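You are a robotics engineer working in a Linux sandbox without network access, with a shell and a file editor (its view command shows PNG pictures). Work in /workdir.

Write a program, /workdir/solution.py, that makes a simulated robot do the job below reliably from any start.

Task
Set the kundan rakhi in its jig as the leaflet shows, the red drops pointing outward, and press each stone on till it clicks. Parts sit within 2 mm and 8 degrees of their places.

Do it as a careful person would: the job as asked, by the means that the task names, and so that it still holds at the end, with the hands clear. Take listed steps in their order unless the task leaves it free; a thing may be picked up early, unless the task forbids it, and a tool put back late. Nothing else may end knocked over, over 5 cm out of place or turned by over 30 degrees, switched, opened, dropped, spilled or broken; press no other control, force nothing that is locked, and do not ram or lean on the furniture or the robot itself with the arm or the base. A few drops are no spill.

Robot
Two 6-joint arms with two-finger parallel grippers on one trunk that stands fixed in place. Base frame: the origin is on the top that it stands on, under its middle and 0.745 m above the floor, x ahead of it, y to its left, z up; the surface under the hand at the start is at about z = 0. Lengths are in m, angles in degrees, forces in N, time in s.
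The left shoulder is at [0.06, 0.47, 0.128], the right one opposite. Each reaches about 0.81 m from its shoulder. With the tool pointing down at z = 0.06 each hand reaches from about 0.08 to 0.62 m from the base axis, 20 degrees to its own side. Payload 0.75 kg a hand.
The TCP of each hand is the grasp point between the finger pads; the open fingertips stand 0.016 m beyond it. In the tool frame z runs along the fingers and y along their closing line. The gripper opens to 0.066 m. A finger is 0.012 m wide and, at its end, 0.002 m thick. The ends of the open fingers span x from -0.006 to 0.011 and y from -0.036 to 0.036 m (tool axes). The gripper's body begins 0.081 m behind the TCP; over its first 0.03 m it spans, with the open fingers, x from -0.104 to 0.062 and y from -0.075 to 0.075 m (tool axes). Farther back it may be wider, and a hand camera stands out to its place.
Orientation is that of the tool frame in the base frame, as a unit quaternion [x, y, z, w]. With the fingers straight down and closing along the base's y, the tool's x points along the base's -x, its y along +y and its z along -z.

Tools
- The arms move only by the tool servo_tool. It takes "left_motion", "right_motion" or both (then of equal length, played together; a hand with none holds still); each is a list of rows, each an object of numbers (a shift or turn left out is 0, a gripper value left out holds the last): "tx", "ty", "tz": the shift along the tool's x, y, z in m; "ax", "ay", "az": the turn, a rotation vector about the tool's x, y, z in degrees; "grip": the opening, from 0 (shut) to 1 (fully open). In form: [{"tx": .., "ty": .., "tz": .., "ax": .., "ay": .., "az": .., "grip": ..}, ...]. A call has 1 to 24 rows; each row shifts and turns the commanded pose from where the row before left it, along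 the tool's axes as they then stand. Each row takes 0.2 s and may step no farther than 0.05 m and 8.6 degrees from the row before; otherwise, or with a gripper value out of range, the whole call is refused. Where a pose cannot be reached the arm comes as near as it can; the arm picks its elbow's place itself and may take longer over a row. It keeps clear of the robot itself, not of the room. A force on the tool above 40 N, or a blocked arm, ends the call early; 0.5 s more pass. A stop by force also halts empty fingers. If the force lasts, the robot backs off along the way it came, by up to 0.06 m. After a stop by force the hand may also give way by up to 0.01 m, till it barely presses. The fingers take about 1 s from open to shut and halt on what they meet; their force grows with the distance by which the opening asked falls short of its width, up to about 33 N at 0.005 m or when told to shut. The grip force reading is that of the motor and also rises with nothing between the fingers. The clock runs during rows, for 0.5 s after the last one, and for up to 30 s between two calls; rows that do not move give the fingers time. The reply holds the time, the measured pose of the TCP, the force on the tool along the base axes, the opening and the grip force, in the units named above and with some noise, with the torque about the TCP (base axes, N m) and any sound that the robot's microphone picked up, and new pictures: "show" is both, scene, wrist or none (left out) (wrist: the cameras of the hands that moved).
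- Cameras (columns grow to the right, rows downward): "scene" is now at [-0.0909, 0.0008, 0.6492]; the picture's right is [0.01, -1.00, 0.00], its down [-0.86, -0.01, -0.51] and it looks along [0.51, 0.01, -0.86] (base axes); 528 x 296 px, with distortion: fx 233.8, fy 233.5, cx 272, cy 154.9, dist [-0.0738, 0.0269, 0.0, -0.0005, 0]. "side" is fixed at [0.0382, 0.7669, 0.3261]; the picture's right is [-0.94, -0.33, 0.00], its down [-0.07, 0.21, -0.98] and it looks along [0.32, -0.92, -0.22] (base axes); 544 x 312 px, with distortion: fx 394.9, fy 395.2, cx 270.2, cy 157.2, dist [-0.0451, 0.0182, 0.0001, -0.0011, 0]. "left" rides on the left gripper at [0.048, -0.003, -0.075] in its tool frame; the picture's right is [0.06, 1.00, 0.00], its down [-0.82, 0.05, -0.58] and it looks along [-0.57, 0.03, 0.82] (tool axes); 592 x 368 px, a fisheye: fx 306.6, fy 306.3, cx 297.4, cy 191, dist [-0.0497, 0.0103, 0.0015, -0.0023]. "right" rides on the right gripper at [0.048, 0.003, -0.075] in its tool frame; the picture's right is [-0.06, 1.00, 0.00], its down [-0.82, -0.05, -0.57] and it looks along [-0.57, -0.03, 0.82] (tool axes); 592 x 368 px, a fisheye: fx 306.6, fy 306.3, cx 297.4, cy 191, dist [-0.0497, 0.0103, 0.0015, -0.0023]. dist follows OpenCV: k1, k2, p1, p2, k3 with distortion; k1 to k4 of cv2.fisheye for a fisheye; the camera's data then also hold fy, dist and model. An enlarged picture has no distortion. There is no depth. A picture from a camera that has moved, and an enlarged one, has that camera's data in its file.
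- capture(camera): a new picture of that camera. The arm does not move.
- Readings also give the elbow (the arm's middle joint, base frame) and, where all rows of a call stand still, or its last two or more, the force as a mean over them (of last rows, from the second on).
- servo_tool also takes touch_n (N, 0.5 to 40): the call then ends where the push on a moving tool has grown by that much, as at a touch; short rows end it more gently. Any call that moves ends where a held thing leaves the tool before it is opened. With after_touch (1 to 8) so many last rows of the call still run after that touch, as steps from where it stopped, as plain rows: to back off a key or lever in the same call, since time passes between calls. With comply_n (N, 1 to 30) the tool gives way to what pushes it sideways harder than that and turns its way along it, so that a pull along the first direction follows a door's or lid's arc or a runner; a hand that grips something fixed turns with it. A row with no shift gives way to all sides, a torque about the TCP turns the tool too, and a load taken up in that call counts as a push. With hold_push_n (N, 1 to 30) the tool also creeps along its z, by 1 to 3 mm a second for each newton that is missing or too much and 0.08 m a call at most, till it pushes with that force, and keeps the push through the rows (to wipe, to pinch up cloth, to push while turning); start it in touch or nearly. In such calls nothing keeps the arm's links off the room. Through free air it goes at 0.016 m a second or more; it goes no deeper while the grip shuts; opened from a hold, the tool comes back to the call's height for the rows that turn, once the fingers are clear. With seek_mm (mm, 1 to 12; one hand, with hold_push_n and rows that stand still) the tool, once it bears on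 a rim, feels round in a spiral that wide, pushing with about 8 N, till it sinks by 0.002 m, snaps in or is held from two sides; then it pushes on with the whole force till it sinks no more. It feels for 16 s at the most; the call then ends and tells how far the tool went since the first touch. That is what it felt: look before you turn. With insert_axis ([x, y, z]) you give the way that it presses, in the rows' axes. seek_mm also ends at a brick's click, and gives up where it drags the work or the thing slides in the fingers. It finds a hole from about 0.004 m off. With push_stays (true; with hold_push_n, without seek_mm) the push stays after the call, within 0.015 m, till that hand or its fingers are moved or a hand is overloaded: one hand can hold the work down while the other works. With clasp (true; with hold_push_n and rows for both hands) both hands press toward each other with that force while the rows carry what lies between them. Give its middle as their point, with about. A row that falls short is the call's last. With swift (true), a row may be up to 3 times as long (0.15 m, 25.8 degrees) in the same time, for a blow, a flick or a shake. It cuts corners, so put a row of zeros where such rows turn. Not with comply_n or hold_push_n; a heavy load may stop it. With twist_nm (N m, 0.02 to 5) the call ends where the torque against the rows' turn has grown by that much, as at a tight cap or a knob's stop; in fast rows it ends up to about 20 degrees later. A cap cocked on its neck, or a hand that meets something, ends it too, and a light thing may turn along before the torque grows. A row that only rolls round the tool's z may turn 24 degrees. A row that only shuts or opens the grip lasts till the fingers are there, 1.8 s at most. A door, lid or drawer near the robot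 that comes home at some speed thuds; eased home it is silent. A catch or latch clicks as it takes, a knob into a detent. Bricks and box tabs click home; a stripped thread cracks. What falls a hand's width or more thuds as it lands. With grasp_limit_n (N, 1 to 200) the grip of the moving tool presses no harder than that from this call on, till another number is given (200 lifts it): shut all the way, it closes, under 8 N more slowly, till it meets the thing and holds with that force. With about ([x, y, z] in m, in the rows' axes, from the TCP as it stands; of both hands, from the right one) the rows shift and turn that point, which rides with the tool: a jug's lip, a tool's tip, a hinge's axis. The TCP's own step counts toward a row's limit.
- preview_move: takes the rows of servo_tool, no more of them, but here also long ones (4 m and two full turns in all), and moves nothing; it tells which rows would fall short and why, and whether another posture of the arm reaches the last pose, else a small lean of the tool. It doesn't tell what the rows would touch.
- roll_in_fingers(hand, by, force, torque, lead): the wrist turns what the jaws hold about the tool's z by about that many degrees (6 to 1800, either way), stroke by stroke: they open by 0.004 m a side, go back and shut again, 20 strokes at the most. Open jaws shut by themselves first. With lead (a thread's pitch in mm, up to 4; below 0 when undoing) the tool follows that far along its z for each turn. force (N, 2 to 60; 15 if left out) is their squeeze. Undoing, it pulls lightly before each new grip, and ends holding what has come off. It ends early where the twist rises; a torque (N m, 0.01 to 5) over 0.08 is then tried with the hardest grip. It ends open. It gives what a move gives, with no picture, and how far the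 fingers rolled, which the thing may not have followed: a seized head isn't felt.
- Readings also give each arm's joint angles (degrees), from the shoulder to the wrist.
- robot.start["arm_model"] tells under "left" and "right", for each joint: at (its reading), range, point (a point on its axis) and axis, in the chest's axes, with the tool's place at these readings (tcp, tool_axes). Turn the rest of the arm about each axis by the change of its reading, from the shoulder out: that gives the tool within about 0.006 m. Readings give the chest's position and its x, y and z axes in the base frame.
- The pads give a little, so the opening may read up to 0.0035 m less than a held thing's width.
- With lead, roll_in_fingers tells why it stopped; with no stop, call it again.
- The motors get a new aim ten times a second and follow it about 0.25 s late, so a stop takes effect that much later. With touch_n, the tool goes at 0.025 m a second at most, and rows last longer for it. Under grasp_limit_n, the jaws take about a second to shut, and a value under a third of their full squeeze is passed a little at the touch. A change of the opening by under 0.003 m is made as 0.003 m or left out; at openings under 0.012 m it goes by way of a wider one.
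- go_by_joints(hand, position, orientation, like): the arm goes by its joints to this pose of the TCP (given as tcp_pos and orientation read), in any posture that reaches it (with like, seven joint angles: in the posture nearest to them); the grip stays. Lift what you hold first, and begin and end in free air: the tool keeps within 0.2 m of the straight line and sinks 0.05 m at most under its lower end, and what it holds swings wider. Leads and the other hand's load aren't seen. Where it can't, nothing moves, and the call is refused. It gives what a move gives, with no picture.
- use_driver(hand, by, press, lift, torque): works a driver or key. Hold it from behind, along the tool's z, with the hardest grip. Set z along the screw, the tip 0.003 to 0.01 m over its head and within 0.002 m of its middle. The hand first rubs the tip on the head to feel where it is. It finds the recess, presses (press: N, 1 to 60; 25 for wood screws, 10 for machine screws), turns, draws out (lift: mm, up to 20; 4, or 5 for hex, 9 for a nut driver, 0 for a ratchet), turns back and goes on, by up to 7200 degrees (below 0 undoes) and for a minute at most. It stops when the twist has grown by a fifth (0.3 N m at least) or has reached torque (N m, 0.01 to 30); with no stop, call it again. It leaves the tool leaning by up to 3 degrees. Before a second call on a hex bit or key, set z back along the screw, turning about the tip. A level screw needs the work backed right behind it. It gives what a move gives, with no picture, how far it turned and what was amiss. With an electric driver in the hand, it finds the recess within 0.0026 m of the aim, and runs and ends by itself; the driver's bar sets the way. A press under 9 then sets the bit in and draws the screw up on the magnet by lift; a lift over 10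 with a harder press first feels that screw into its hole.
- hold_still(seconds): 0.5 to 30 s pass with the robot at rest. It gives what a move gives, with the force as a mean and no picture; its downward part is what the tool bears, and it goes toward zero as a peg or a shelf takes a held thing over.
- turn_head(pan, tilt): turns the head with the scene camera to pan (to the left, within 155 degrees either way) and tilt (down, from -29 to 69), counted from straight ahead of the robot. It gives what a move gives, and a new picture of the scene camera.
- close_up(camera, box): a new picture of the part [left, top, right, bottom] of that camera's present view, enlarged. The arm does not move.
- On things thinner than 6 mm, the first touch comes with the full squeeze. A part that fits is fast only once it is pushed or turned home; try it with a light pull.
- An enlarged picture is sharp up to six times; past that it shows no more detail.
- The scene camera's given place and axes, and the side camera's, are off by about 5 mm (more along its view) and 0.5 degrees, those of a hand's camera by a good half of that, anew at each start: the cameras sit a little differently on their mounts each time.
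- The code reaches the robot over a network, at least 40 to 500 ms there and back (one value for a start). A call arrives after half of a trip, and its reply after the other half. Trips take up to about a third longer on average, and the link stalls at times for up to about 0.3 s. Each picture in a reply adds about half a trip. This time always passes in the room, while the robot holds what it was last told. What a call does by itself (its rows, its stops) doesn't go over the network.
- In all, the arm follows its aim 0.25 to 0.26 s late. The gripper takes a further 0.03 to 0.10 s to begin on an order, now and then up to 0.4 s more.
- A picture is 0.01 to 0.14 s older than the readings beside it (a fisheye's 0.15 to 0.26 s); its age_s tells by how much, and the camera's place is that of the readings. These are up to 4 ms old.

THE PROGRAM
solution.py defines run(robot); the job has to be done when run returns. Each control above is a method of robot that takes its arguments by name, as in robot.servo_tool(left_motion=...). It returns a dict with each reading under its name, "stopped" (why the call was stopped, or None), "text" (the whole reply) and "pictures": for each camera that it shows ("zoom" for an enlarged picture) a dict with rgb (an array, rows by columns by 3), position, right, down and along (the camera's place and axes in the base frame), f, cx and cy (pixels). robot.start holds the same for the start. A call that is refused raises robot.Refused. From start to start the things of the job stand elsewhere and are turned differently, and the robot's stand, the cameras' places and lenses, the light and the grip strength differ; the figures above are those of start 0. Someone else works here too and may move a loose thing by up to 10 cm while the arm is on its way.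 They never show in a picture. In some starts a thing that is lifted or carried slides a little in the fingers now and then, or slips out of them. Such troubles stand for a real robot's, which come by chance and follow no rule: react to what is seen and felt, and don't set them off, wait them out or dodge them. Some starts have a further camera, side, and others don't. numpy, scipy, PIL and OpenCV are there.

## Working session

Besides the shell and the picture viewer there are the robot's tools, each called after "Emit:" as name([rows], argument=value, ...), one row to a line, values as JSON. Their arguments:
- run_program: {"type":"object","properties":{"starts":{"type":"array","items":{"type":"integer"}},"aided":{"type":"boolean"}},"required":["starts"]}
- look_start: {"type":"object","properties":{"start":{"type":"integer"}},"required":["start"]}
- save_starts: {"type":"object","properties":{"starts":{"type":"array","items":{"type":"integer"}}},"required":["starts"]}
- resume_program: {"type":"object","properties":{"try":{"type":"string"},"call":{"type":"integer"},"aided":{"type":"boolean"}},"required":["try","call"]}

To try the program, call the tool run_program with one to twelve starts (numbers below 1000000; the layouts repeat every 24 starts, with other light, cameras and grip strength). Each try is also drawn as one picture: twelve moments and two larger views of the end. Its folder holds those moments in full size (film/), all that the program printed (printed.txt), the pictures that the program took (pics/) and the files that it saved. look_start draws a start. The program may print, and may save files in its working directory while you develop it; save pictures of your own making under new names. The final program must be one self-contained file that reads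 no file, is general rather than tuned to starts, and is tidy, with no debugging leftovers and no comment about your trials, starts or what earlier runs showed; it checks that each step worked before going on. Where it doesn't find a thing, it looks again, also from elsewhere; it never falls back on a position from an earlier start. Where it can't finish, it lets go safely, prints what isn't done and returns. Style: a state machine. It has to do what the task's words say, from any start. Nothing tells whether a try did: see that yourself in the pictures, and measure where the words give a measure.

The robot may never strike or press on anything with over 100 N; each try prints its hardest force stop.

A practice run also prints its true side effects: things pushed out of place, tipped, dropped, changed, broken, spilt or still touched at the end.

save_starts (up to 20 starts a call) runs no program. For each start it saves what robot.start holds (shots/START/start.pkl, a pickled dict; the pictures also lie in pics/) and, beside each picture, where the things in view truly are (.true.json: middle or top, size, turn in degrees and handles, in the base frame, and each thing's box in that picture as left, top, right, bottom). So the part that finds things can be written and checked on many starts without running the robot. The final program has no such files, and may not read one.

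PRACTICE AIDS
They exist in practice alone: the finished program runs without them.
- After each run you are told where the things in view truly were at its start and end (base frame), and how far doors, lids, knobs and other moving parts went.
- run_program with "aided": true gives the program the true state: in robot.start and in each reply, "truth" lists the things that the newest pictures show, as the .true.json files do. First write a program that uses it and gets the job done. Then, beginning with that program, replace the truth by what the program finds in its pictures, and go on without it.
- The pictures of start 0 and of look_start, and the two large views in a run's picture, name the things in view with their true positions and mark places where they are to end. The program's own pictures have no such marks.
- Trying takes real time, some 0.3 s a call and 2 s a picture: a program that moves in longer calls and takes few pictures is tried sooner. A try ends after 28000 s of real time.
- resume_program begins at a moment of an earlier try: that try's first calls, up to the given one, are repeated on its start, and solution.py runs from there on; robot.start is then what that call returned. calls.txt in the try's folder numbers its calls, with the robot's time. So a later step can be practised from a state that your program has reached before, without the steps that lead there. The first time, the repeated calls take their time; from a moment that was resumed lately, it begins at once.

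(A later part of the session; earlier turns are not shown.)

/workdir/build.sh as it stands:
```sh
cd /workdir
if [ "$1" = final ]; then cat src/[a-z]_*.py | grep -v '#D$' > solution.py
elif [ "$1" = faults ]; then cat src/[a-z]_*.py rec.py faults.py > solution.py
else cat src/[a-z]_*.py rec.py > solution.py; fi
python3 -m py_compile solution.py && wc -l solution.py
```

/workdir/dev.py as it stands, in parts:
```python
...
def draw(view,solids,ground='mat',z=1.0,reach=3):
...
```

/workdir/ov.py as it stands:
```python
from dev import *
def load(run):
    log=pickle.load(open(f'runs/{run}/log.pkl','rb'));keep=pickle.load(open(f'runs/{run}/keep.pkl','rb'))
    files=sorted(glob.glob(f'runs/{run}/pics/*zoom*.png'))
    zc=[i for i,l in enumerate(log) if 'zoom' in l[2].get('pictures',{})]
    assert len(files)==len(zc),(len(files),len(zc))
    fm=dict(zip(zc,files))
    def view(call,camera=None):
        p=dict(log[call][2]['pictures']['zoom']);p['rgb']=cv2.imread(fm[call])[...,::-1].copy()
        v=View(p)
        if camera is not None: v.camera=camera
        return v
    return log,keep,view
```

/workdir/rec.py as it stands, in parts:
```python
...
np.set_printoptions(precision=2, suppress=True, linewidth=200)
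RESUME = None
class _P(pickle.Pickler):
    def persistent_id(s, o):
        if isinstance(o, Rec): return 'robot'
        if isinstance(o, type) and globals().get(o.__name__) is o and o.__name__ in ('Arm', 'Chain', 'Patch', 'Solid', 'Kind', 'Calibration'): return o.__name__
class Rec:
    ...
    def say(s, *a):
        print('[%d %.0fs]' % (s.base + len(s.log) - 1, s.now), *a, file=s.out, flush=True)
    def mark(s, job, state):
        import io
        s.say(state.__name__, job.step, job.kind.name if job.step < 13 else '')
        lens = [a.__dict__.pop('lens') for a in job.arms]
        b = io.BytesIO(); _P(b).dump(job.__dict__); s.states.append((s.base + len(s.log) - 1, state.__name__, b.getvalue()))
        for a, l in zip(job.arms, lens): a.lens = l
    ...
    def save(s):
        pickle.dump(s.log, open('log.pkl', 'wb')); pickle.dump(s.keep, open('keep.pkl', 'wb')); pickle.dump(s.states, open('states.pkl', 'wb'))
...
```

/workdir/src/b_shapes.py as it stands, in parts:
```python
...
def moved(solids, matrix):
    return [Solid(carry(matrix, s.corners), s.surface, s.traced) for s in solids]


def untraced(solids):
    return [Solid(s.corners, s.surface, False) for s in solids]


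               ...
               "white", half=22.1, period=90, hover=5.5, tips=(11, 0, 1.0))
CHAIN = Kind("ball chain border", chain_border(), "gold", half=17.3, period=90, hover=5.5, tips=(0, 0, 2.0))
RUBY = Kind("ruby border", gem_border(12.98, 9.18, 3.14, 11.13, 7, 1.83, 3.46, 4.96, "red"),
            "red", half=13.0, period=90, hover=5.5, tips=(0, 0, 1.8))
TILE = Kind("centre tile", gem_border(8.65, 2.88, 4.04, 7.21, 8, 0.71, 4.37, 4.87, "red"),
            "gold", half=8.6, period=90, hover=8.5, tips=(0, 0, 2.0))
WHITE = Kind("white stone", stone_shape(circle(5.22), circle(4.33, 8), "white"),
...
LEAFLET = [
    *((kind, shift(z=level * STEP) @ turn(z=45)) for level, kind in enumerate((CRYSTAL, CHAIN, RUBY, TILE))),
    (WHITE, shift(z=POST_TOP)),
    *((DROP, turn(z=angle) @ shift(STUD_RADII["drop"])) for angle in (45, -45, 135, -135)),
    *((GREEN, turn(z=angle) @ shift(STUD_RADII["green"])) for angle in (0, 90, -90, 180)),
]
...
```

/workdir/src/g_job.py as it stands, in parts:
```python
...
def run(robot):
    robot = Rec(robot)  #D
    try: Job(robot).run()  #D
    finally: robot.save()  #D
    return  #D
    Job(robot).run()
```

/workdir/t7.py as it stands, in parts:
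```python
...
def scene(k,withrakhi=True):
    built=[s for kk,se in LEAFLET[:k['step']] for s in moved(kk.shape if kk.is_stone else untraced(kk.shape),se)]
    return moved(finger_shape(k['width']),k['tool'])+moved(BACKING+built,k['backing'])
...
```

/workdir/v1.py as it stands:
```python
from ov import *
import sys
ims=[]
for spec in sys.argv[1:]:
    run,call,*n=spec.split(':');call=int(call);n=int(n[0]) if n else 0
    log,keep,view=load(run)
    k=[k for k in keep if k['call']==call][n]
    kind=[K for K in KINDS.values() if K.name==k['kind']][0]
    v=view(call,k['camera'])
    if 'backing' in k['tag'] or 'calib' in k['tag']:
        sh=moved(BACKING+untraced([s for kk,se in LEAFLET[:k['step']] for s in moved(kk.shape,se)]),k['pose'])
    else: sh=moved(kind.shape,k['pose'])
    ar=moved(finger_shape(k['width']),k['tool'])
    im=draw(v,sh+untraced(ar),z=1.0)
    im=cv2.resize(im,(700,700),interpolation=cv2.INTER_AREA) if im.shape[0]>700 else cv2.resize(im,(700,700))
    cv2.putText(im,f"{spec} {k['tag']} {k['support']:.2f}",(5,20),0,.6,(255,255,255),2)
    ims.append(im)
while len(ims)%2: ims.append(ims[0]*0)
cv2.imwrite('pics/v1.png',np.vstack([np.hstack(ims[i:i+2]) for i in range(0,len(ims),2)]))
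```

```bash
cd /workdir; python3 - <<'EOF'
import pickle
for run,calls in (('030_start204',range(90,99)),('030_start139',range(91,97)),('030_start126',range(162,168))):
    log=pickle.load(open(f'/workdir/runs/{run}/log.pkl','rb'))
    print(run)
    for c in calls:
        n,kw,d,_=log[c]
        if n!='servo_tool': print('  ',c,n); continue
        side='left' if 'left_motion' in kw else 'right'
        rows=kw[side+'_motion']
        print('  ',c,len(rows),rows[0].get('grip'),d['t'],d[side+'_tcp_pos'],d[side+'_width'],d[side+'_gripper_force'],d[side+'_wrist_force'],d.get('heard'),d['stopped'])
EOF
python3 v1.py 030_start165:113 030_start165:116 030_start204:100:1 030_start139:98
```

```text
030_start204
   90 1 None 138.6 [0.2977, 0.0597, 0.0554] 0.0334 29.0 [0.8, 0.3, 3.2] None None
   91 1 None 139.4 [0.2964, 0.0597, 0.0548] 0.0334 29.0 [0.6, -0.3, 4.4] None None
   92 close_up
   93 1 None 140.7 [0.2965, 0.0596, 0.0547] 0.003 28.8 [3.1, -3.2, 9.9] None None
   94 4 0.5787878787878789 142.5 [0.2974, 0.0604, 0.0526] 0.0381 0.0 [-1.3, 2.3, 3.6] None None
   95 3 None 143.8 [0.2982, 0.0606, 0.0717] 0.0381 0.0 [1.0, -1.1, -6.0] None None
   96 4 0.9030303030303031 145.5 [0.2989, 0.0598, 0.0736] 0.059 0.1 [4.1, -7.9, -2.1] None None
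   97 7 0.7363636363636363 147.6 [0.299, 0.0606, 0.079] 0.0482 0.0 [0.2, -1.6, 4.0] None None
   98 close_up
030_start139
   91 4 0.0 164.2 [0.3018, 0.1153, 0.0405] 0.0335 23.0 [1.5, -1.5, 4.5] None None
   92 3 None 165.8 [0.3051, 0.1131, 0.0545] 0.0343 11.1 [0.2, -0.9, -4.9] None None
   93 17 None 170.3 [0.292, -0.0888, 0.0772] 0.0 18.0 [-0.2, -0.5, -0.9] None stopped in row 16 (left hand): the held thing left the tool; the commanded pose is now the measured one
   94 4 0.5787878787878789 172.7 [0.292, -0.0888, 0.0772] 0.0381 0.0 [-0.3, 0.1, -0.1] None None
   95 3 None 174.3 [0.2904, -0.0887, 0.093] 0.0381 0.0 [0.4, -1.4, -4.6] None None
   96 4 0.9030303030303031 176.3 [0.29, -0.089, 0.0947] 0.0599 0.1 [3.5, -10.5, -2.3] None None
030_start126
   162 close_up
   163 4 0.0 258.1 [0.3135, 0.0882, 0.0411] 0.0163 33.4 [2.1, -1.3, 6.5] None None
   164 3 None 260.0 [0.3137, 0.09, 0.0563] 0.0 25.9 [-1.4, 1.9, 1.1] None stopped in row 3 (left hand): the held thing left the tool; the commanded pose is now the measured one
   165 4 0.3151515151515152 262.1 [0.3137, 0.09, 0.0563] 0.0211 0.1 [-0.4, 1.2, 0.3] None None
   166 3 None 263.7 [0.3158, 0.0882, 0.0762] 0.0211 0.0 [0.6, -0.3, -6.7] None None
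   167 4 0.6393939393939394 265.6 [0.3162, 0.0884, 0.0766] 0.0419 0.1 [0.1, 0.1, -6.4] None None
```

View /workdir/pics/v1.png

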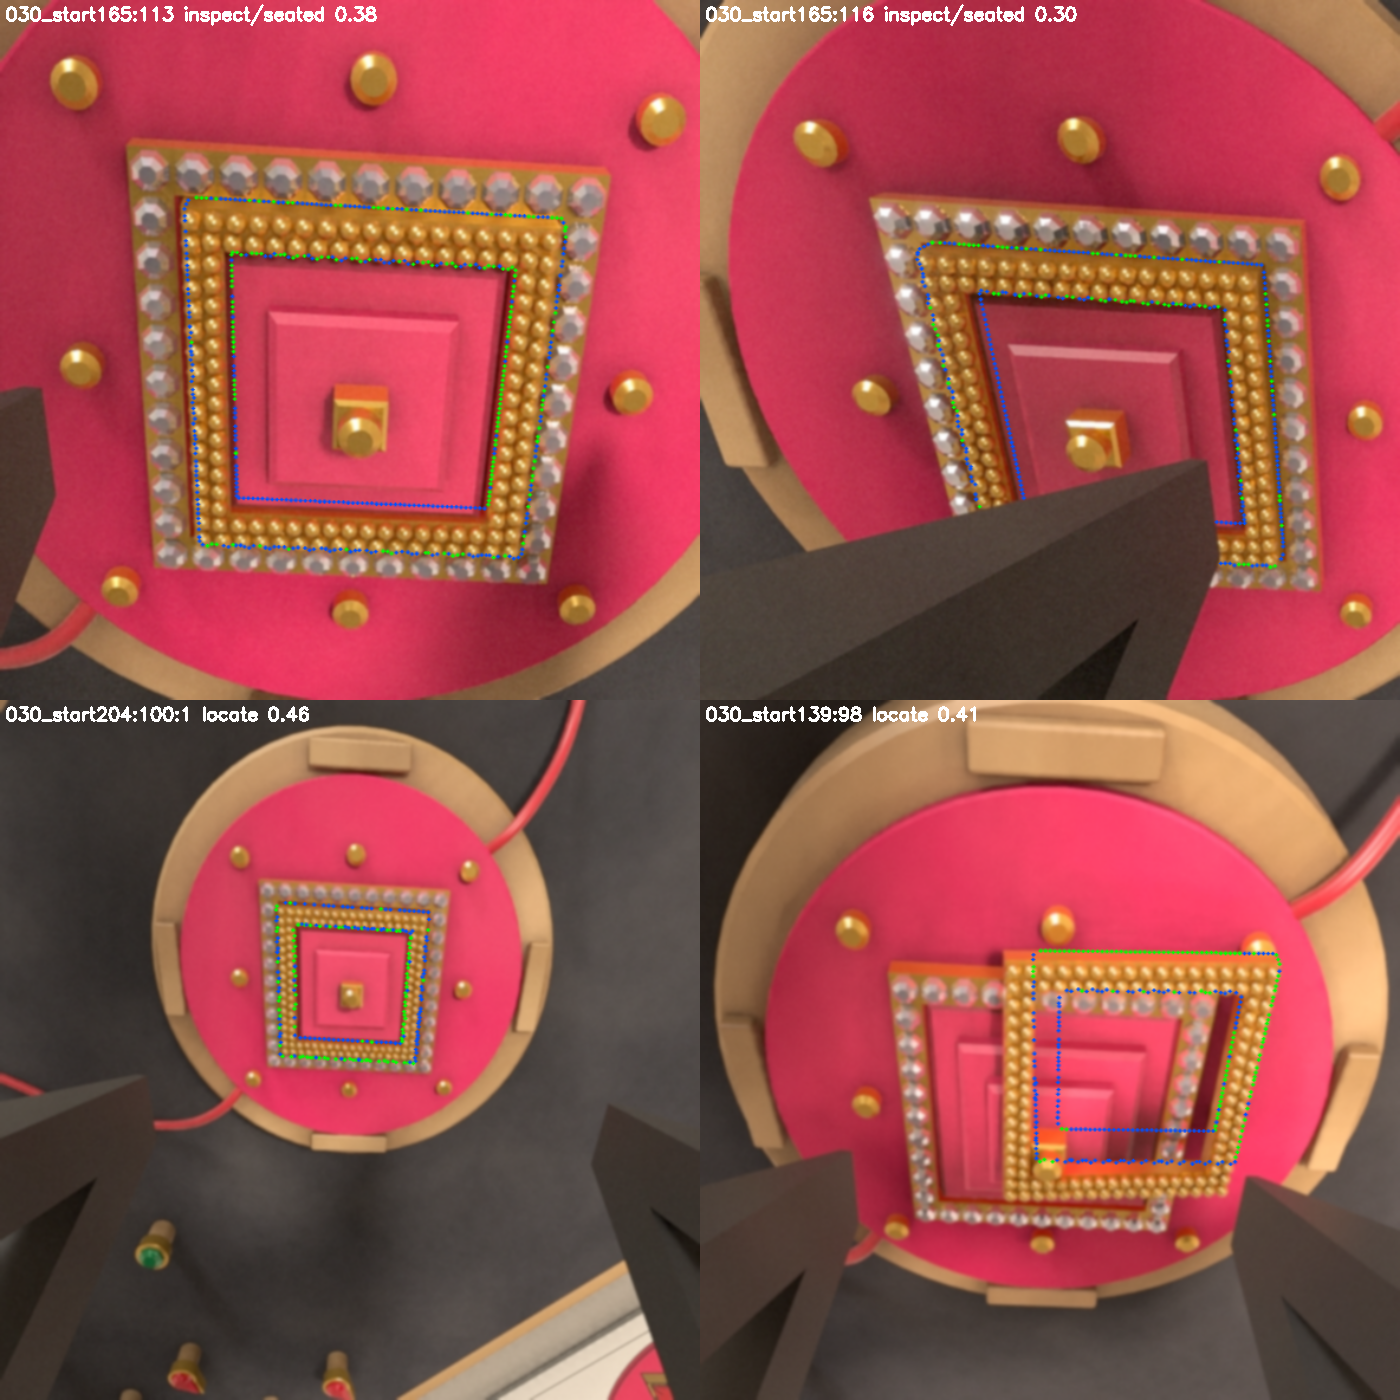

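```bash
cd /workdir && cat > an25.py <<'EOF'
import pickle,glob,sys,numpy as np
for d in sorted(glob.glob('runs/0[12][0-9]_*')+glob.glob('runs/030*')):
    try: log=pickle.load(open(d+'/log.pkl','rb'))
    except Exception: continue
    state={}
    n=0
    for c,e in enumerate(log):
        name,kw,r=e[:3]
        if name!='servo_tool': continue
        side='left' if 'left_motion' in kw else 'right'
        rows=kw[side+'_motion']
        g=[x['grip'] for x in rows if 'grip' in x]
        w,f=r[side+'_width']*1000,r[side+'_gripper_force']
        if g:
            state[side]=(w,f,c) if g[-1]==0 and w>5 else None
            n+= state[side] is not None
        elif state.get(side):
            w0,f0,c0=state[side]
            if abs(w-w0)>0.45 or f<0.75*f0:
                print(d[5:],'grip at',c0,'call',c,'w %.1f->%.1f f %.1f->%.1f'%(w0,w,f0,f),len(rows),r['stopped'] and r['stopped'][:60], r.get('heard'))
                state[side]=(w,f,c0) if w>5 else None
EOF
python3 an25.py
```

```text
029_start0 grip at 137 call 139 w 32.4->0.0 f 33.0->23.2 15 stopped in row 14 (left hand): the held thing left the tool; None
029_start0 grip at 230 call 234 w 32.4->33.5 f 32.8->32.9 24 stopped in row 7 (right hand): the force on the tool passed  None
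029_start0 grip at 230 call 235 w 33.5->0.0 f 32.9->26.1 24 stopped in row 6 (right hand): the held thing left the tool; None
030_start126 grip at 163 call 164 w 16.3->0.0 f 33.4->25.9 3 stopped in row 3 (left hand): the held thing left the tool;  None
030_start139 grip at 91 call 92 w 33.5->34.3 f 23.0->11.1 3 None None
030_start139 grip at 91 call 93 w 34.3->0.0 f 11.1->18.0 17 stopped in row 16 (left hand): the held thing left the tool; None
030_start204 grip at 77 call 93 w 33.4->3.0 f 28.8->28.8 1 None None
```

```bash
cd /workdir && python3 v1.py 030_start204:76 030_start204:92 030_start139:90 030_start126:162
```

```text
(no output)
```

View /workdir/pics/v1.png

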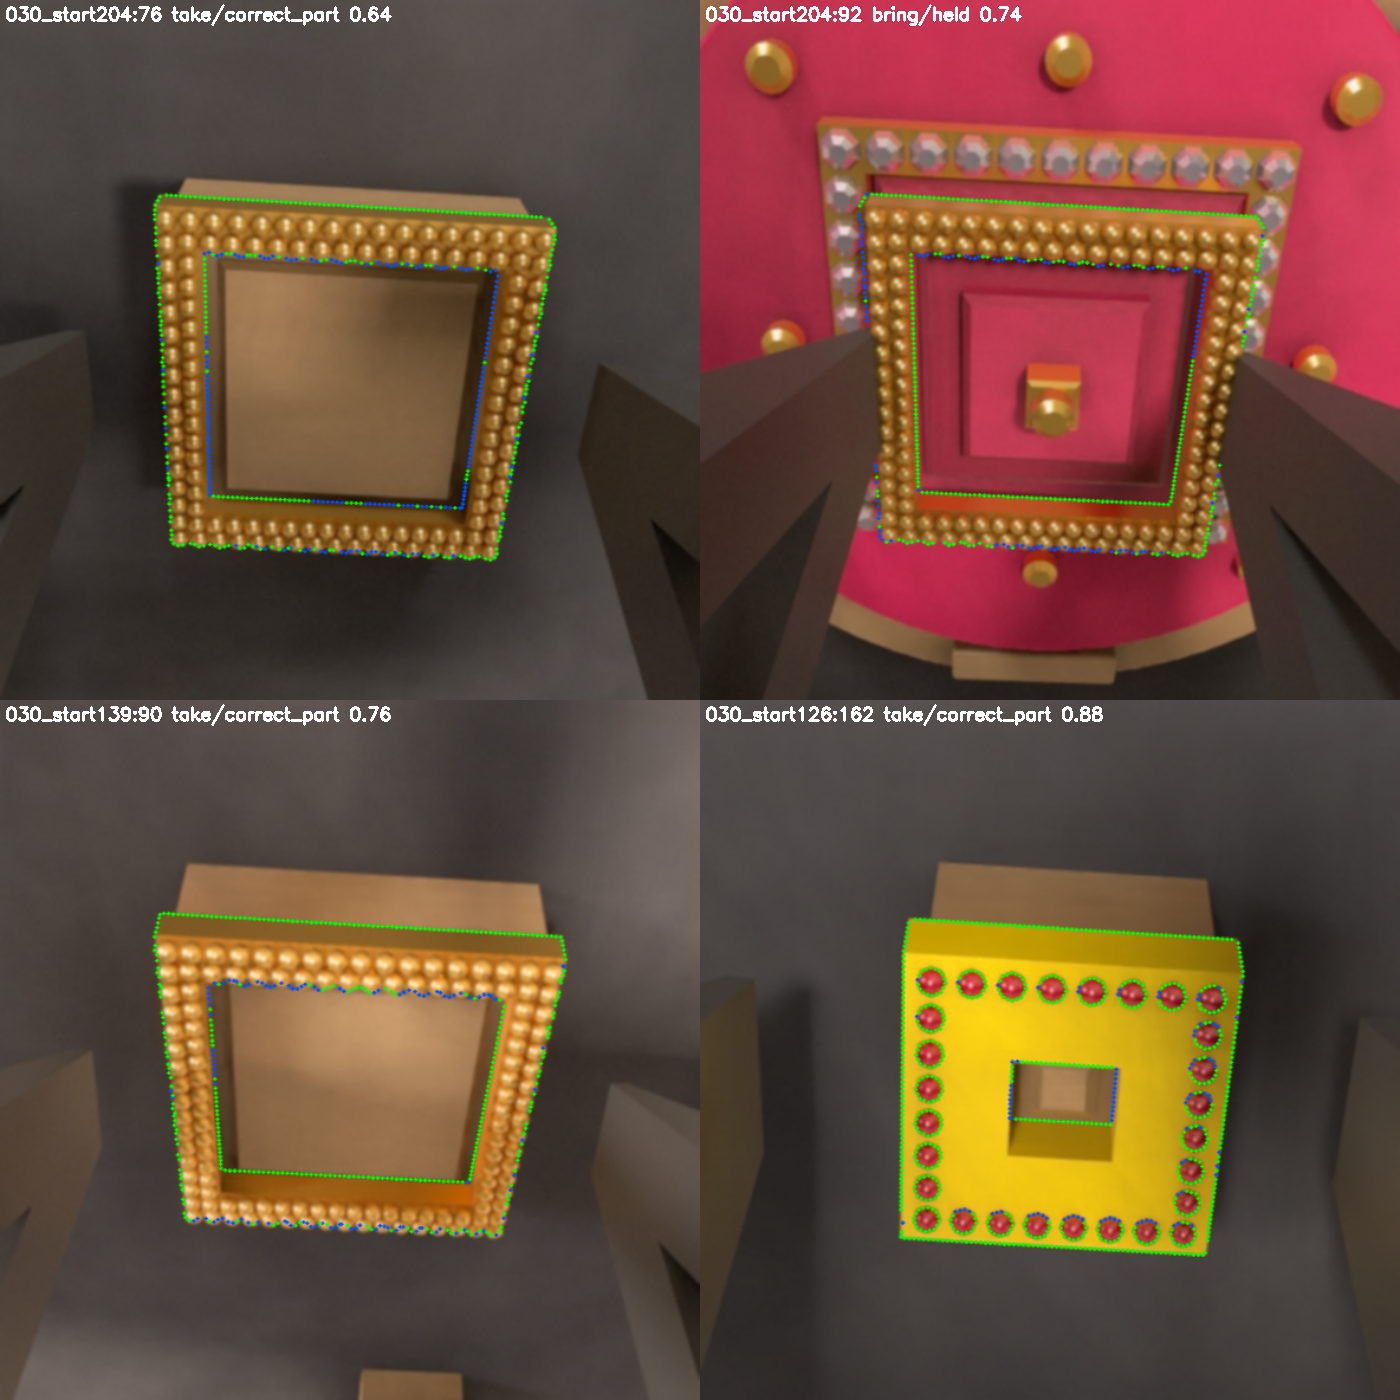

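```bash
cd /workdir && grep -n "tips=" old/src_024/b_shapes.py old/src_023/b_shapes.py | cut -c1-170; cp -r src old/src_030; python3 - <<'EOF'
p='/workdir/rec.py';s=open(p).read()
s=s.replace("RESUME = None\n","RESUME = None\nSTOP_AT = 99\nclass Done(BaseException): pass\n")
s=s.replace("        import io\n        s.say(state.__name__","        import io\n        if job.step >= STOP_AT: raise Done\n        s.say(state.__name__")
open(p,'w').write(s)
p='/workdir/src/g_job.py';s=open(p).read()
s=s.replace("    finally: robot.save()  #D","    except Done: pass  #D\n    finally: robot.save()  #D")
open(p,'w').write(s)
EOF
sh build.sh; sed -i 's/^STOP_AT = 99/STOP_AT = 4/; s/tips=(0, 0, 2.0))/tips=(0, 0, 1.0))/; s/tips=(0, 0, 1.8))/tips=(0, 0, 1.0))/' solution.py; grep -n "tips=\|^STOP_AT" solution.py | cut -c1-150
```

```text
old/src_024/b_shapes.py:138:               "white", half=22.1, period=90, hover=5.5, tips=(11, 0, 1.0))
old/src_024/b_shapes.py:139:CHAIN = Kind("ball chain border", chain_border(), "gold", half=17.3, period=90, hover=5.5, tips=(0, 0, 1.2))
old/src_024/b_shapes.py:141:            "red", half=13.0, period=90, hover=5.5, tips=(0, 0, 1.0))
old/src_024/b_shapes.py:143:            "gold", half=8.6, period=90, hover=8.5, tips=(0, 0, 1.5))
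old/src_024/b_shapes.py:145:             "white", half=5.2, period=45, hover=5.5, tips=(0, 0, 3.0))
old/src_024/b_shapes.py:147:            "red", half=5.2, period=360, hover=6.0, tips=(2, 0, 3.0))
old/src_024/b_shapes.py:149:             "green", half=5.2, period=45, hover=6.0, tips=(0, 0, 3.0))
old/src_023/b_shapes.py:138:               "white", half=22.1, period=90, hover=5.5, tips=(11, 0, 1.0))
old/src_023/b_shapes.py:139:CHAIN = Kind("ball chain border", chain_border(), "gold", half=17.3, period=90, hover=5.5, tips=(0, 0, 1.2))
old/src_023/b_shapes.py:141:            "red", half=13.0, period=90, hover=5.5, tips=(0, 0, 1.0))
old/src_023/b_shapes.py:143:            "gold", half=8.6, period=90, hover=8.5, tips=(0, 0, 1.5))
old/src_023/b_shapes.py:145:             "white", half=5.2, period=45, hover=5.5, tips=(0, 0, 3.0))
old/src_023/b_shapes.py:147:            "red", half=5.2, period=360, hover=6.0, tips=(2, 0, 3.0))
old/src_023/b_shapes.py:149:             "green", half=5.2, period=45, hover=6.0, tips=(0, 0, 3.0))
1454 solution.py
218:               "white", half=22.1, period=90, hover=5.5, tips=(11, 0, 1.0))
219:CHAIN = Kind("ball chain border", chain_border(), "gold", half=17.3, period=90, hover=5.5, tips=(0, 0, 1.0))
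221:            "red", half=13.0, period=90, hover=5.5, tips=(0, 0, 1.0))
223:            "gold", half=8.6, period=90, hover=8.5, tips=(0, 0, 1.0))
225:             "white", half=5.2, period=45, hover=5.5, tips=(0, 0, 3.0))
227:            "red", half=5.2, period=360, hover=6.5, tips=(2, 0, 3.0))
229:             "green", half=5.2, period=45, hover=6.5, tips=(0, 0, 3.0))
1408:STOP_AT = 4
```

Emit:
run_program(starts=[139,126,204])

```text
start 139: the program ran to its end; ended at 475 s after 262 calls; force stops 0; side effects: none; picture: runs/031_start139/film.png
truly, at the start (base frame, m): crystal border middle [0.385, 0.045, 0.023], turned -90.0 degrees; ball chain border middle [0.303, 0.12, 0.023], turned -90.0 degrees; ruby border middle [0.385, 0.12, 0.023], turned -90.0 degrees; centre tile middle [0.315, 0.047, 0.022], turned -90.0 degrees; drop stone middle [0.408, -0.195, 0.024], turned 0.0 degrees; drop stone middle [0.408, -0.275, 0.024], turned 0.0 degrees; drop stone middle [0.364, -0.235, 0.024], turned 0.0 degrees; drop stone middle [0.32, -0.315, 0.024], turned 0.0 degrees; round stone middle [0.405, -0.235, 0.024], turned -90.0 degrees; round stone middle [0.361, -0.315, 0.024], turned -90.0 degrees; round stone middle [0.317, -0.195, 0.024], turned -90.0 degrees; round stone middle [0.317, -0.275, 0.024], turned -90.0 degrees; round stone middle [0.361, -0.275, 0.024], turned -90.0 degrees; rakhi tie middle [0.255, 0.019, 0.014]; rakhi backing middle [0.298, -0.085, 0.034], turned -90.0 degrees; rakhi board middle [0.323, -0.085, 0.014], turned -90.0 degrees
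truly, at the end (base frame, m): crystal border middle [0.298, -0.086, 0.03], turned -45.0 degrees; ball chain border middle [0.298, -0.086, 0.033], turned 45.0 degrees; ruby border middle [0.298, -0.086, 0.036], turned -45.0 degrees; centre tile middle [0.298, -0.086, 0.038], turned -45.0 degrees; drop stone middle [0.408, -0.195, 0.024], turned 0.0 degrees; drop stone middle [0.408, -0.275, 0.024], turned 0.0 degrees; drop stone middle [0.364, -0.235, 0.024], turned 0.0 degrees; drop stone middle [0.32, -0.315, 0.024], turned 0.0 degrees; round stone middle [0.405, -0.235, 0.024], turned -90.0 degrees; round stone middle [0.361, -0.315, 0.024], turned -90.0 degrees; round stone middle [0.317, -0.195, 0.024], turned -90.0 degrees; round stone middle [0.317, -0.275, 0.024], turned -90.0 degrees; round stone middle [0.361, -0.275, 0.024], turned -90.0 degrees; rakhi backing middle [0.298, -0.086, 0.034], turned -90.0 degrees; rakhi board middle [0.323, -0.085, 0.014], turned -90.0 degrees; rakhi tie middle [0.258, -0.188, 0.014]
Step 2: stopped in row 15 (left hand): the held thing left the tool; the commanded pose is now the measured one
Step 2: the ball chain border is not between the fingers
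Step 2: the ball chain border is not between the fingers
Step 2: the ball chain border is not between the fingers
Step 2: the ball chain border is not between the fingers
Step 2: the ball chain border is not between the fingers
Step 2: the ball chain border is not between the fingers
Step 2: the ball chain border is not between the fingers
Step 2: the ball chain border is not between the fingers
Step 2: the ball chain border is not between the fingers

start 126: the program ran to its end; ended at 281 s after 179 calls; force stops 0; side effects: none; picture: runs/031_start126/film.png
truly, at the start (base frame, m): crystal border middle [0.385, 0.095, 0.023], turned -90.0 degrees; ball chain border middle [0.303, 0.17, 0.023], turned -90.0 degrees; ruby border middle [0.385, 0.17, 0.023], turned -90.0 degrees; centre tile middle [0.315, 0.097, 0.022], turned -90.0 degrees; drop stone middle [0.408, -0.145, 0.024], turned 0.0 degrees; drop stone middle [0.408, -0.225, 0.024], turned 0.0 degrees; drop stone middle [0.364, -0.185, 0.024], turned 0.0 degrees; drop stone middle [0.32, -0.265, 0.024], turned 0.0 degrees; round stone middle [0.405, -0.185, 0.024], turned -90.0 degrees; round stone middle [0.361, -0.265, 0.024], turned -90.0 degrees; round stone middle [0.317, -0.145, 0.024], turned -90.0 degrees; round stone middle [0.317, -0.225, 0.024], turned -90.0 degrees; round stone middle [0.361, -0.225, 0.024], turned -90.0 degrees; rakhi backing middle [0.298, -0.035, 0.034], turned -90.0 degrees; rakhi board middle [0.323, -0.035, 0.014], turned -90.0 degrees; rakhi tie middle [0.255, 0.069, 0.014]
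truly, at the end (base frame, m): crystal border middle [0.298, -0.035, 0.03], turned -45.0 degrees; ball chain border middle [0.298, -0.035, 0.033], turned -45.0 degrees; ruby border middle [0.298, -0.035, 0.036], turned -135.0 degrees; centre tile middle [0.298, -0.035, 0.038], turned -45.0 degrees; drop stone middle [0.408, -0.145, 0.024], turned 0.0 degrees; drop stone middle [0.408, -0.225, 0.024], turned 0.0 degrees; drop stone middle [0.364, -0.185, 0.024], turned 0.0 degrees; drop stone middle [0.32, -0.265, 0.024], turned 0.0 degrees; round stone middle [0.405, -0.185, 0.024], turned -90.0 degrees; round stone middle [0.361, -0.265, 0.024], turned -90.0 degrees; round stone middle [0.317, -0.145, 0.024], turned -90.0 degrees; round stone middle [0.317, -0.225, 0.024], turned -90.0 degrees; round stone middle [0.361, -0.225, 0.024], turned -90.0 degrees; rakhi backing middle [0.299, -0.035, 0.034], turned -90.0 degrees; rakhi board middle [0.323, -0.035, 0.014], turned -90.0 degrees; rakhi tie middle [0.258, -0.137, 0.014]

start 204: the program ran to its end; ended at 217 s after 162 calls; force stops 0; side effects: none; picture: runs/031_start204/film.png
truly, at the start (base frame, m): crystal border middle [0.385, 0.195, 0.023], turned -90.0 degrees; ball chain border middle [0.303, 0.27, 0.023], turned -90.0 degrees; ruby border middle [0.385, 0.27, 0.023], turned -90.0 degrees; centre tile middle [0.315, 0.197, 0.022], turned -90.0 degrees; drop stone middle [0.408, -0.045, 0.024], turned 0.0 degrees; drop stone middle [0.408, -0.125, 0.024], turned 0.0 degrees; drop stone middle [0.364, -0.085, 0.024], turned 0.0 degrees; drop stone middle [0.32, -0.165, 0.024], turned 0.0 degrees; round stone middle [0.405, -0.085, 0.024], turned -90.0 degrees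; round stone middle [0.361, -0.165, 0.024], turned -90.0 degrees; round stone middle [0.317, -0.045, 0.024], turned -90.0 degrees; round stone middle [0.317, -0.125, 0.024], turned -90.0 degrees; round stone middle [0.361, -0.125, 0.024], turned -90.0 degrees; rakhi tie middle [0.258, -0.037, 0.014]; rakhi tie middle [0.255, 0.169, 0.014]; rakhi backing middle [0.298, 0.065, 0.034], turned -90.0 degrees
truly, at the end (base frame, m): crystal border middle [0.297, 0.066, 0.03], turned -135.0 degrees; ball chain border middle [0.298, 0.066, 0.033], turned -135.0 degrees; ruby border middle [0.298, 0.066, 0.036], turned -135.0 degrees; centre tile middle [0.298, 0.066, 0.038], turned -44.0 degrees; drop stone middle [0.408, -0.045, 0.024], turned 0.0 degrees; drop stone middle [0.408, -0.125, 0.024], turned 0.0 degrees; drop stone middle [0.364, -0.085, 0.024], turned 0.0 degrees; drop stone middle [0.32, -0.165, 0.024], turned 0.0 degrees; round stone middle [0.405, -0.085, 0.024], turned -90.0 degrees; round stone middle [0.361, -0.165, 0.024], turned -90.0 degrees; round stone middle [0.317, -0.045, 0.024], turned -90.0 degrees; round stone middle [0.317, -0.125, 0.024], turned -90.0 degrees; round stone middle [0.361, -0.125, 0.024], turned -90.0 degrees; rakhi backing middle [0.298, 0.066, 0.034], turned -90.0 degrees; rakhi board middle [0.323, 0.065, 0.014], turned -90.0 degrees; rakhi tie middle [0.258, -0.037, 0.014]
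```

```bash
cd /workdir && sed -i "s#glob.glob('runs/0\[12\]\[0-9\]_\*')+glob.glob('runs/030\*')#sum((glob.glob('runs/'+a+'*') for a in sys.argv[1:]),[])#" an25.py && python3 an25.py 031; grep -E "width|lowered|hover" runs/031_start*/notes.txt | cut -c1-140; python3 - <<'EOF'
import pickle
log=pickle.load(open('/workdir/runs/031_start139/log.pkl','rb'))
for c,e in enumerate(log):
    if e[0]=='servo_tool' and e[2]['stopped']:
        for cc in range(c-3,c+1):
            d=log[cc][2]
            if log[cc][0]=='servo_tool': print(cc,d['t'],len(log[cc][1]['left_motion']),d['left_tcp_pos'],d['left_width'],d['left_gripper_force'],d.get('heard'))
        print(e[2]['text'])
EOF
```

```text
031_start139 grip at 98 call 100 w 33.5->0.0 f 23.1->17.8 17 stopped in row 15 (left hand): the held thing left the tool; None
runs/031_start126/notes.txt:[55 109s]    width -1.3 sunk 0.4
runs/031_start126/notes.txt:[64 122s]    hover [-0.6  -0.26  6.12 -0.54 -0.03  0.19]
runs/031_start126/notes.txt:[67 126s]    lowered [ 0.12  0.29  1.8  -0.58 -0.03  0.23] 1.0
runs/031_start126/notes.txt:[82 148s]    width -1.3 sunk 1.8
runs/031_start126/notes.txt:[90 159s]    width -1.3 sunk 1.2
runs/031_start126/notes.txt:[98 170s]    hover [-0.23  0.39  5.94  0.52 -0.57 -0.31]
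runs/031_start126/notes.txt:[103 176s]    lowered [ 0.02  0.09  2.02  0.23 -0.42 -0.19] 2.1
runs/031_start126/notes.txt:[117 197s]    width -1.4 sunk 0.1
runs/031_start126/notes.txt:[129 213s]    hover [ 0.45 -0.23  5.81  0.14 -0.09 -0.07]
runs/031_start126/notes.txt:[134 220s]    lowered [-0.43  0.23  1.17  0.18 -0.28 -0.03] 0.6
runs/031_start126/notes.txt:[159 255s]    width -0.6 sunk 0.2
runs/031_start126/notes.txt:[170 269s]    hover [-1.16 -0.21  8.75 -0.49 -0.11 -0.01]
runs/031_start126/notes.txt:[174 274s]    lowered [ 0.18 -0.    1.72 -0.6  -0.18  0.09] -0.4
runs/031_start139/notes.txt:[59 118s]    width -1.3 sunk 0.2
runs/031_start139/notes.txt:[73 138s]    hover [-0.61 -0.04  6.74  0.17 -0.55 -0.31]
runs/031_start139/notes.txt:[83 150s]    lowered [-0.04 -0.1   1.14 -0.4  -0.42 -0.43] -0.1
runs/031_start139/notes.txt:[98 173s]    width -1.1 sunk 0.2
runs/031_start139/notes.txt:[150 288s]    width -1.1 sunk -1.0
runs/031_start139/notes.txt:[175 338s]    width -1.1 sunk -0.5
runs/031_start139/notes.txt:[188 363s]    hover [-0.26  0.77  6.54  4.03  0.52  0.01]
runs/031_start139/notes.txt:[192 368s]    lowered [ 0.31  0.13  3.38  4.19  0.41 -0.01] 7.0
runs/031_start139/notes.txt:[209 398s]    width -1.2 sunk -0.2
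runs/031_start139/notes.txt:[221 416s]    hover [-0.58 -0.7   5.03  0.02 -0.9  -0.45]
runs/031_start139/notes.txt:[231 428s]    lowered [-0.35 -0.66  1.16 -0.54 -0.79 -0.42] 0.7
runs/031_start139/notes.txt:[245 450s]    width -0.5 sunk 1.1
runs/031_start139/notes.txt:[253 462s]    hover [-0.02  0.12  8.05  0.46 -0.66 -0.04]
runs/031_start139/notes.txt:[257 468s]    lowered [ 0.17  0.21  2.19  0.17 -0.6  -0.01] -0.2
runs/031_start204/notes.txt:[51 93s]    width -1.3 sunk -0.2
runs/031_start204/notes.txt:[60 104s]    hover [-0.69 -0.5   5.18  0.21  0.27  0.09]
runs/031_start204/notes.txt:[66 109s]    lowered [-0.61 -0.42  0.47  0.23  0.37  0.13] 4.3
runs/031_start204/notes.txt:[81 127s]    width -1.2 sunk 0.4
runs/031_start204/notes.txt:[92 139s]    hover [-0.89  0.3   5.04  0.76  1.55  0.18]
runs/031_start204/notes.txt:[97 144s]    lowered [ 1.04 -1.08  1.89  0.66  1.23  0.18] 9.1
runs/031_start204/notes.txt:[112 161s]    width -1.4 sunk 1.0
runs/031_start204/notes.txt:[120 170s]    hover [-0.23  0.34  4.95 -0.05  0.23 -0.15]
runs/031_start204/notes.txt:[123 173s]    lowered [ 0.2   0.19  2.14 -0.12 -0.04 -0.13] 5.6
runs/031_start204/notes.txt:[143 196s]    width -0.6 sunk 0.2
runs/031_start204/notes.txt:[153 208s]    hover [-0.08  0.98  7.66  0.19 -0.5   0.04]
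runs/031_start204/notes.txt:[157 211s]    lowered [-0.4  -0.14  1.93  0.1  -0.5   0.  ] 4.2
98 173.3 4 [0.3028, 0.1159, 0.0397] 0.0335 23.1 None
99 174.9 3 [0.3034, 0.1147, 0.0564] 0.0335 23.1 None
100 179.2 17 [0.2926, -0.0891, 0.0788] 0.0 17.8 None
t: 179.2
left_tcp_pos: [0.2926, -0.0891, 0.0788]
left_orientation: [0.362, 0.921, -0.057, 0.135]
left_wrist_force: [-0.8, -0.4, -0.9]
left_moment: [-0.01, -0.04, 0.04]
left_width: 0.0
left_gripper_force: 17.8
left_joint angles: [69.8, 45.1, 0.0, 50.2, -7.6, 69.7, 28.5]
left_elbow: [0.148, 0.2309, 0.2981]
right_tcp_pos: [0.3276, -0.4702, 0.2596]
right_orientation: [0.002, 1.0, 0.001, 0.003]
right_wrist_force: [1.5, 0.5, 1.4]
right_moment: [0.04, 0.22, -0.01]
right_width: 0.0659
right_gripper_force: 0.0
right_joint angles: [-0.1, -17.3, 0.0, 102.2, 0.1, 94.8, 0.0]
right_elbow: [0.027, -0.47, 0.4318]
left joints allow a turn about the tool's z of: [200.0, -140.0]
chest position: [-0.0, -0.0001, 0.1278]
chest axes: [[1.0, 0.0, 0.0], [0.0, 1.0, 0.0], [0.0, 0.0, 1.0]]
head pan, tilt: [0.1, 57.1]
stopped in row 15 (left hand): the held thing left the tool; the commanded pose is now the measured one
```

```bash
cd /workdir && sed -i 's/half=17.3, period=90, hover=5.5, tips=(0, 0, 2.0)/half=17.3, period=90, hover=5.5, tips=(0, 0, 1.1)/; s/half=13.0, period=90, hover=5.5, tips=(0, 0, 1.8)/half=13.0, period=90, hover=5.5, tips=(0, 0, 1.0)/; s/half=8.6, period=90, hover=8.5, tips=(0, 0, 2.0)/half=8.6, period=90, hover=8.5, tips=(0, 0, 1.2)/' src/b_shapes.py && grep -n "tips=" src/b_shapes.py | cut -c1-140 && sh build.sh && cat > v4.py <<'EOF'
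from ov import *
import t7
ims=[]
for spec in sys.argv[1:]:
    run,call,*n=spec.split(':');call=int(call);n=int(n[0]) if n else 0
    log,keep,view=load(run)
    k=[k for k in keep if k['call']==call][n]
    kind=LEAFLET[k['step']][0]
    v=view(call,k['camera'])
    im=draw(v,moved(kind.shape,k['pose'])+untraced(t7.scene(k)),z=1.0)
    im=cv2.resize(im,(700,700),interpolation=cv2.INTER_AREA)
    cv2.putText(im,f"{spec} {k['tag']} {k['support']:.2f}",(5,20),0,.6,(255,255,255),2)
    ims.append(im)
while len(ims)%2: ims.append(ims[0]*0)
cv2.imwrite('pics/v1.png',np.vstack([np.hstack(ims[i:i+2]) for i in range(0,len(ims),2)]))
EOF
python3 - <<'EOF'
import pickle,glob
r=[]
for d in sorted(glob.glob('/workdir/runs/02[3-9]_*')+glob.glob('/workdir/runs/03*')):
    try: keep=pickle.load(open(d+'/keep.pkl','rb'))
    except: continue
    r+=[(round(k['support'],2),d[14:],k['call']) for k in keep if k['tag']=='inspect/seated' and k['step']==1]
print(sorted(r))
EOF
python3 v4.py 030_start165:113 030_start165:116 029_start4:150 029_start5:124
```

```text
138:               "white", half=22.1, period=90, hover=5.5, tips=(11, 0, 1.0))
139:CHAIN = Kind("ball chain border", chain_border(), "gold", half=17.3, period=90, hover=5.5, tips=(0, 0, 1.1))
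141:            "red", half=13.0, period=90, hover=5.5, tips=(0, 0, 1.0))
143:            "gold", half=8.6, period=90, hover=8.5, tips=(0, 0, 1.2))
145:             "white", half=5.2, period=45, hover=5.5, tips=(0, 0, 3.0))
147:            "red", half=5.2, period=360, hover=6.5, tips=(2, 0, 3.0))
149:             "green", half=5.2, period=45, hover=6.5, tips=(0, 0, 3.0))
1454 solution.py
[(np.float64(0.3), '030_start165', 116), (np.float64(0.36), '029_start4', 150), (np.float64(0.37), '024_start4', 358), (np.float64(0.37), '030_start139', 221), (np.float64(0.38), '030_start165', 113), (np.float64(0.39), '030_start100', 105), (np.float64(0.39), '031_start139', 198), (np.float64(0.4), '028_start59', 112), (np.float64(0.43), '028_start53', 95), (np.float64(0.43), '030_start113', 92), (np.float64(0.44), '030_start139', 218), (np.float64(0.46), '024_start8', 105), (np.float64(0.47), '028_start68', 99), (np.float64(0.49), '024_start1', 96), (np.float64(0.49), '028_start58', 105), (np.float64(0.5), '028_start63', 149), (np.float64(0.52), '024_start4', 361), (np.float64(0.55), '028_start63', 146), (np.float64(0.56), '024_start13', 140), (np.float64(0.56), '030_start230', 93), (np.float64(0.58), '030_start152', 96), (np.float64(0.6), '029_start5', 124), (np.float64(0.6), '030_start191', 102), (np.float64(0.6), '031_start126', 108), (np.float64(0.61), '030_start126', 120), (np.float64(0.63), '029_start4', 153), (np.float64(0.64), '030_start217', 107), (np.float64(0.64), '030_start243', 101), (np.float64(0.71), '030_start178', 121), (np.float64(0.73), '031_start204', 102)]
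```

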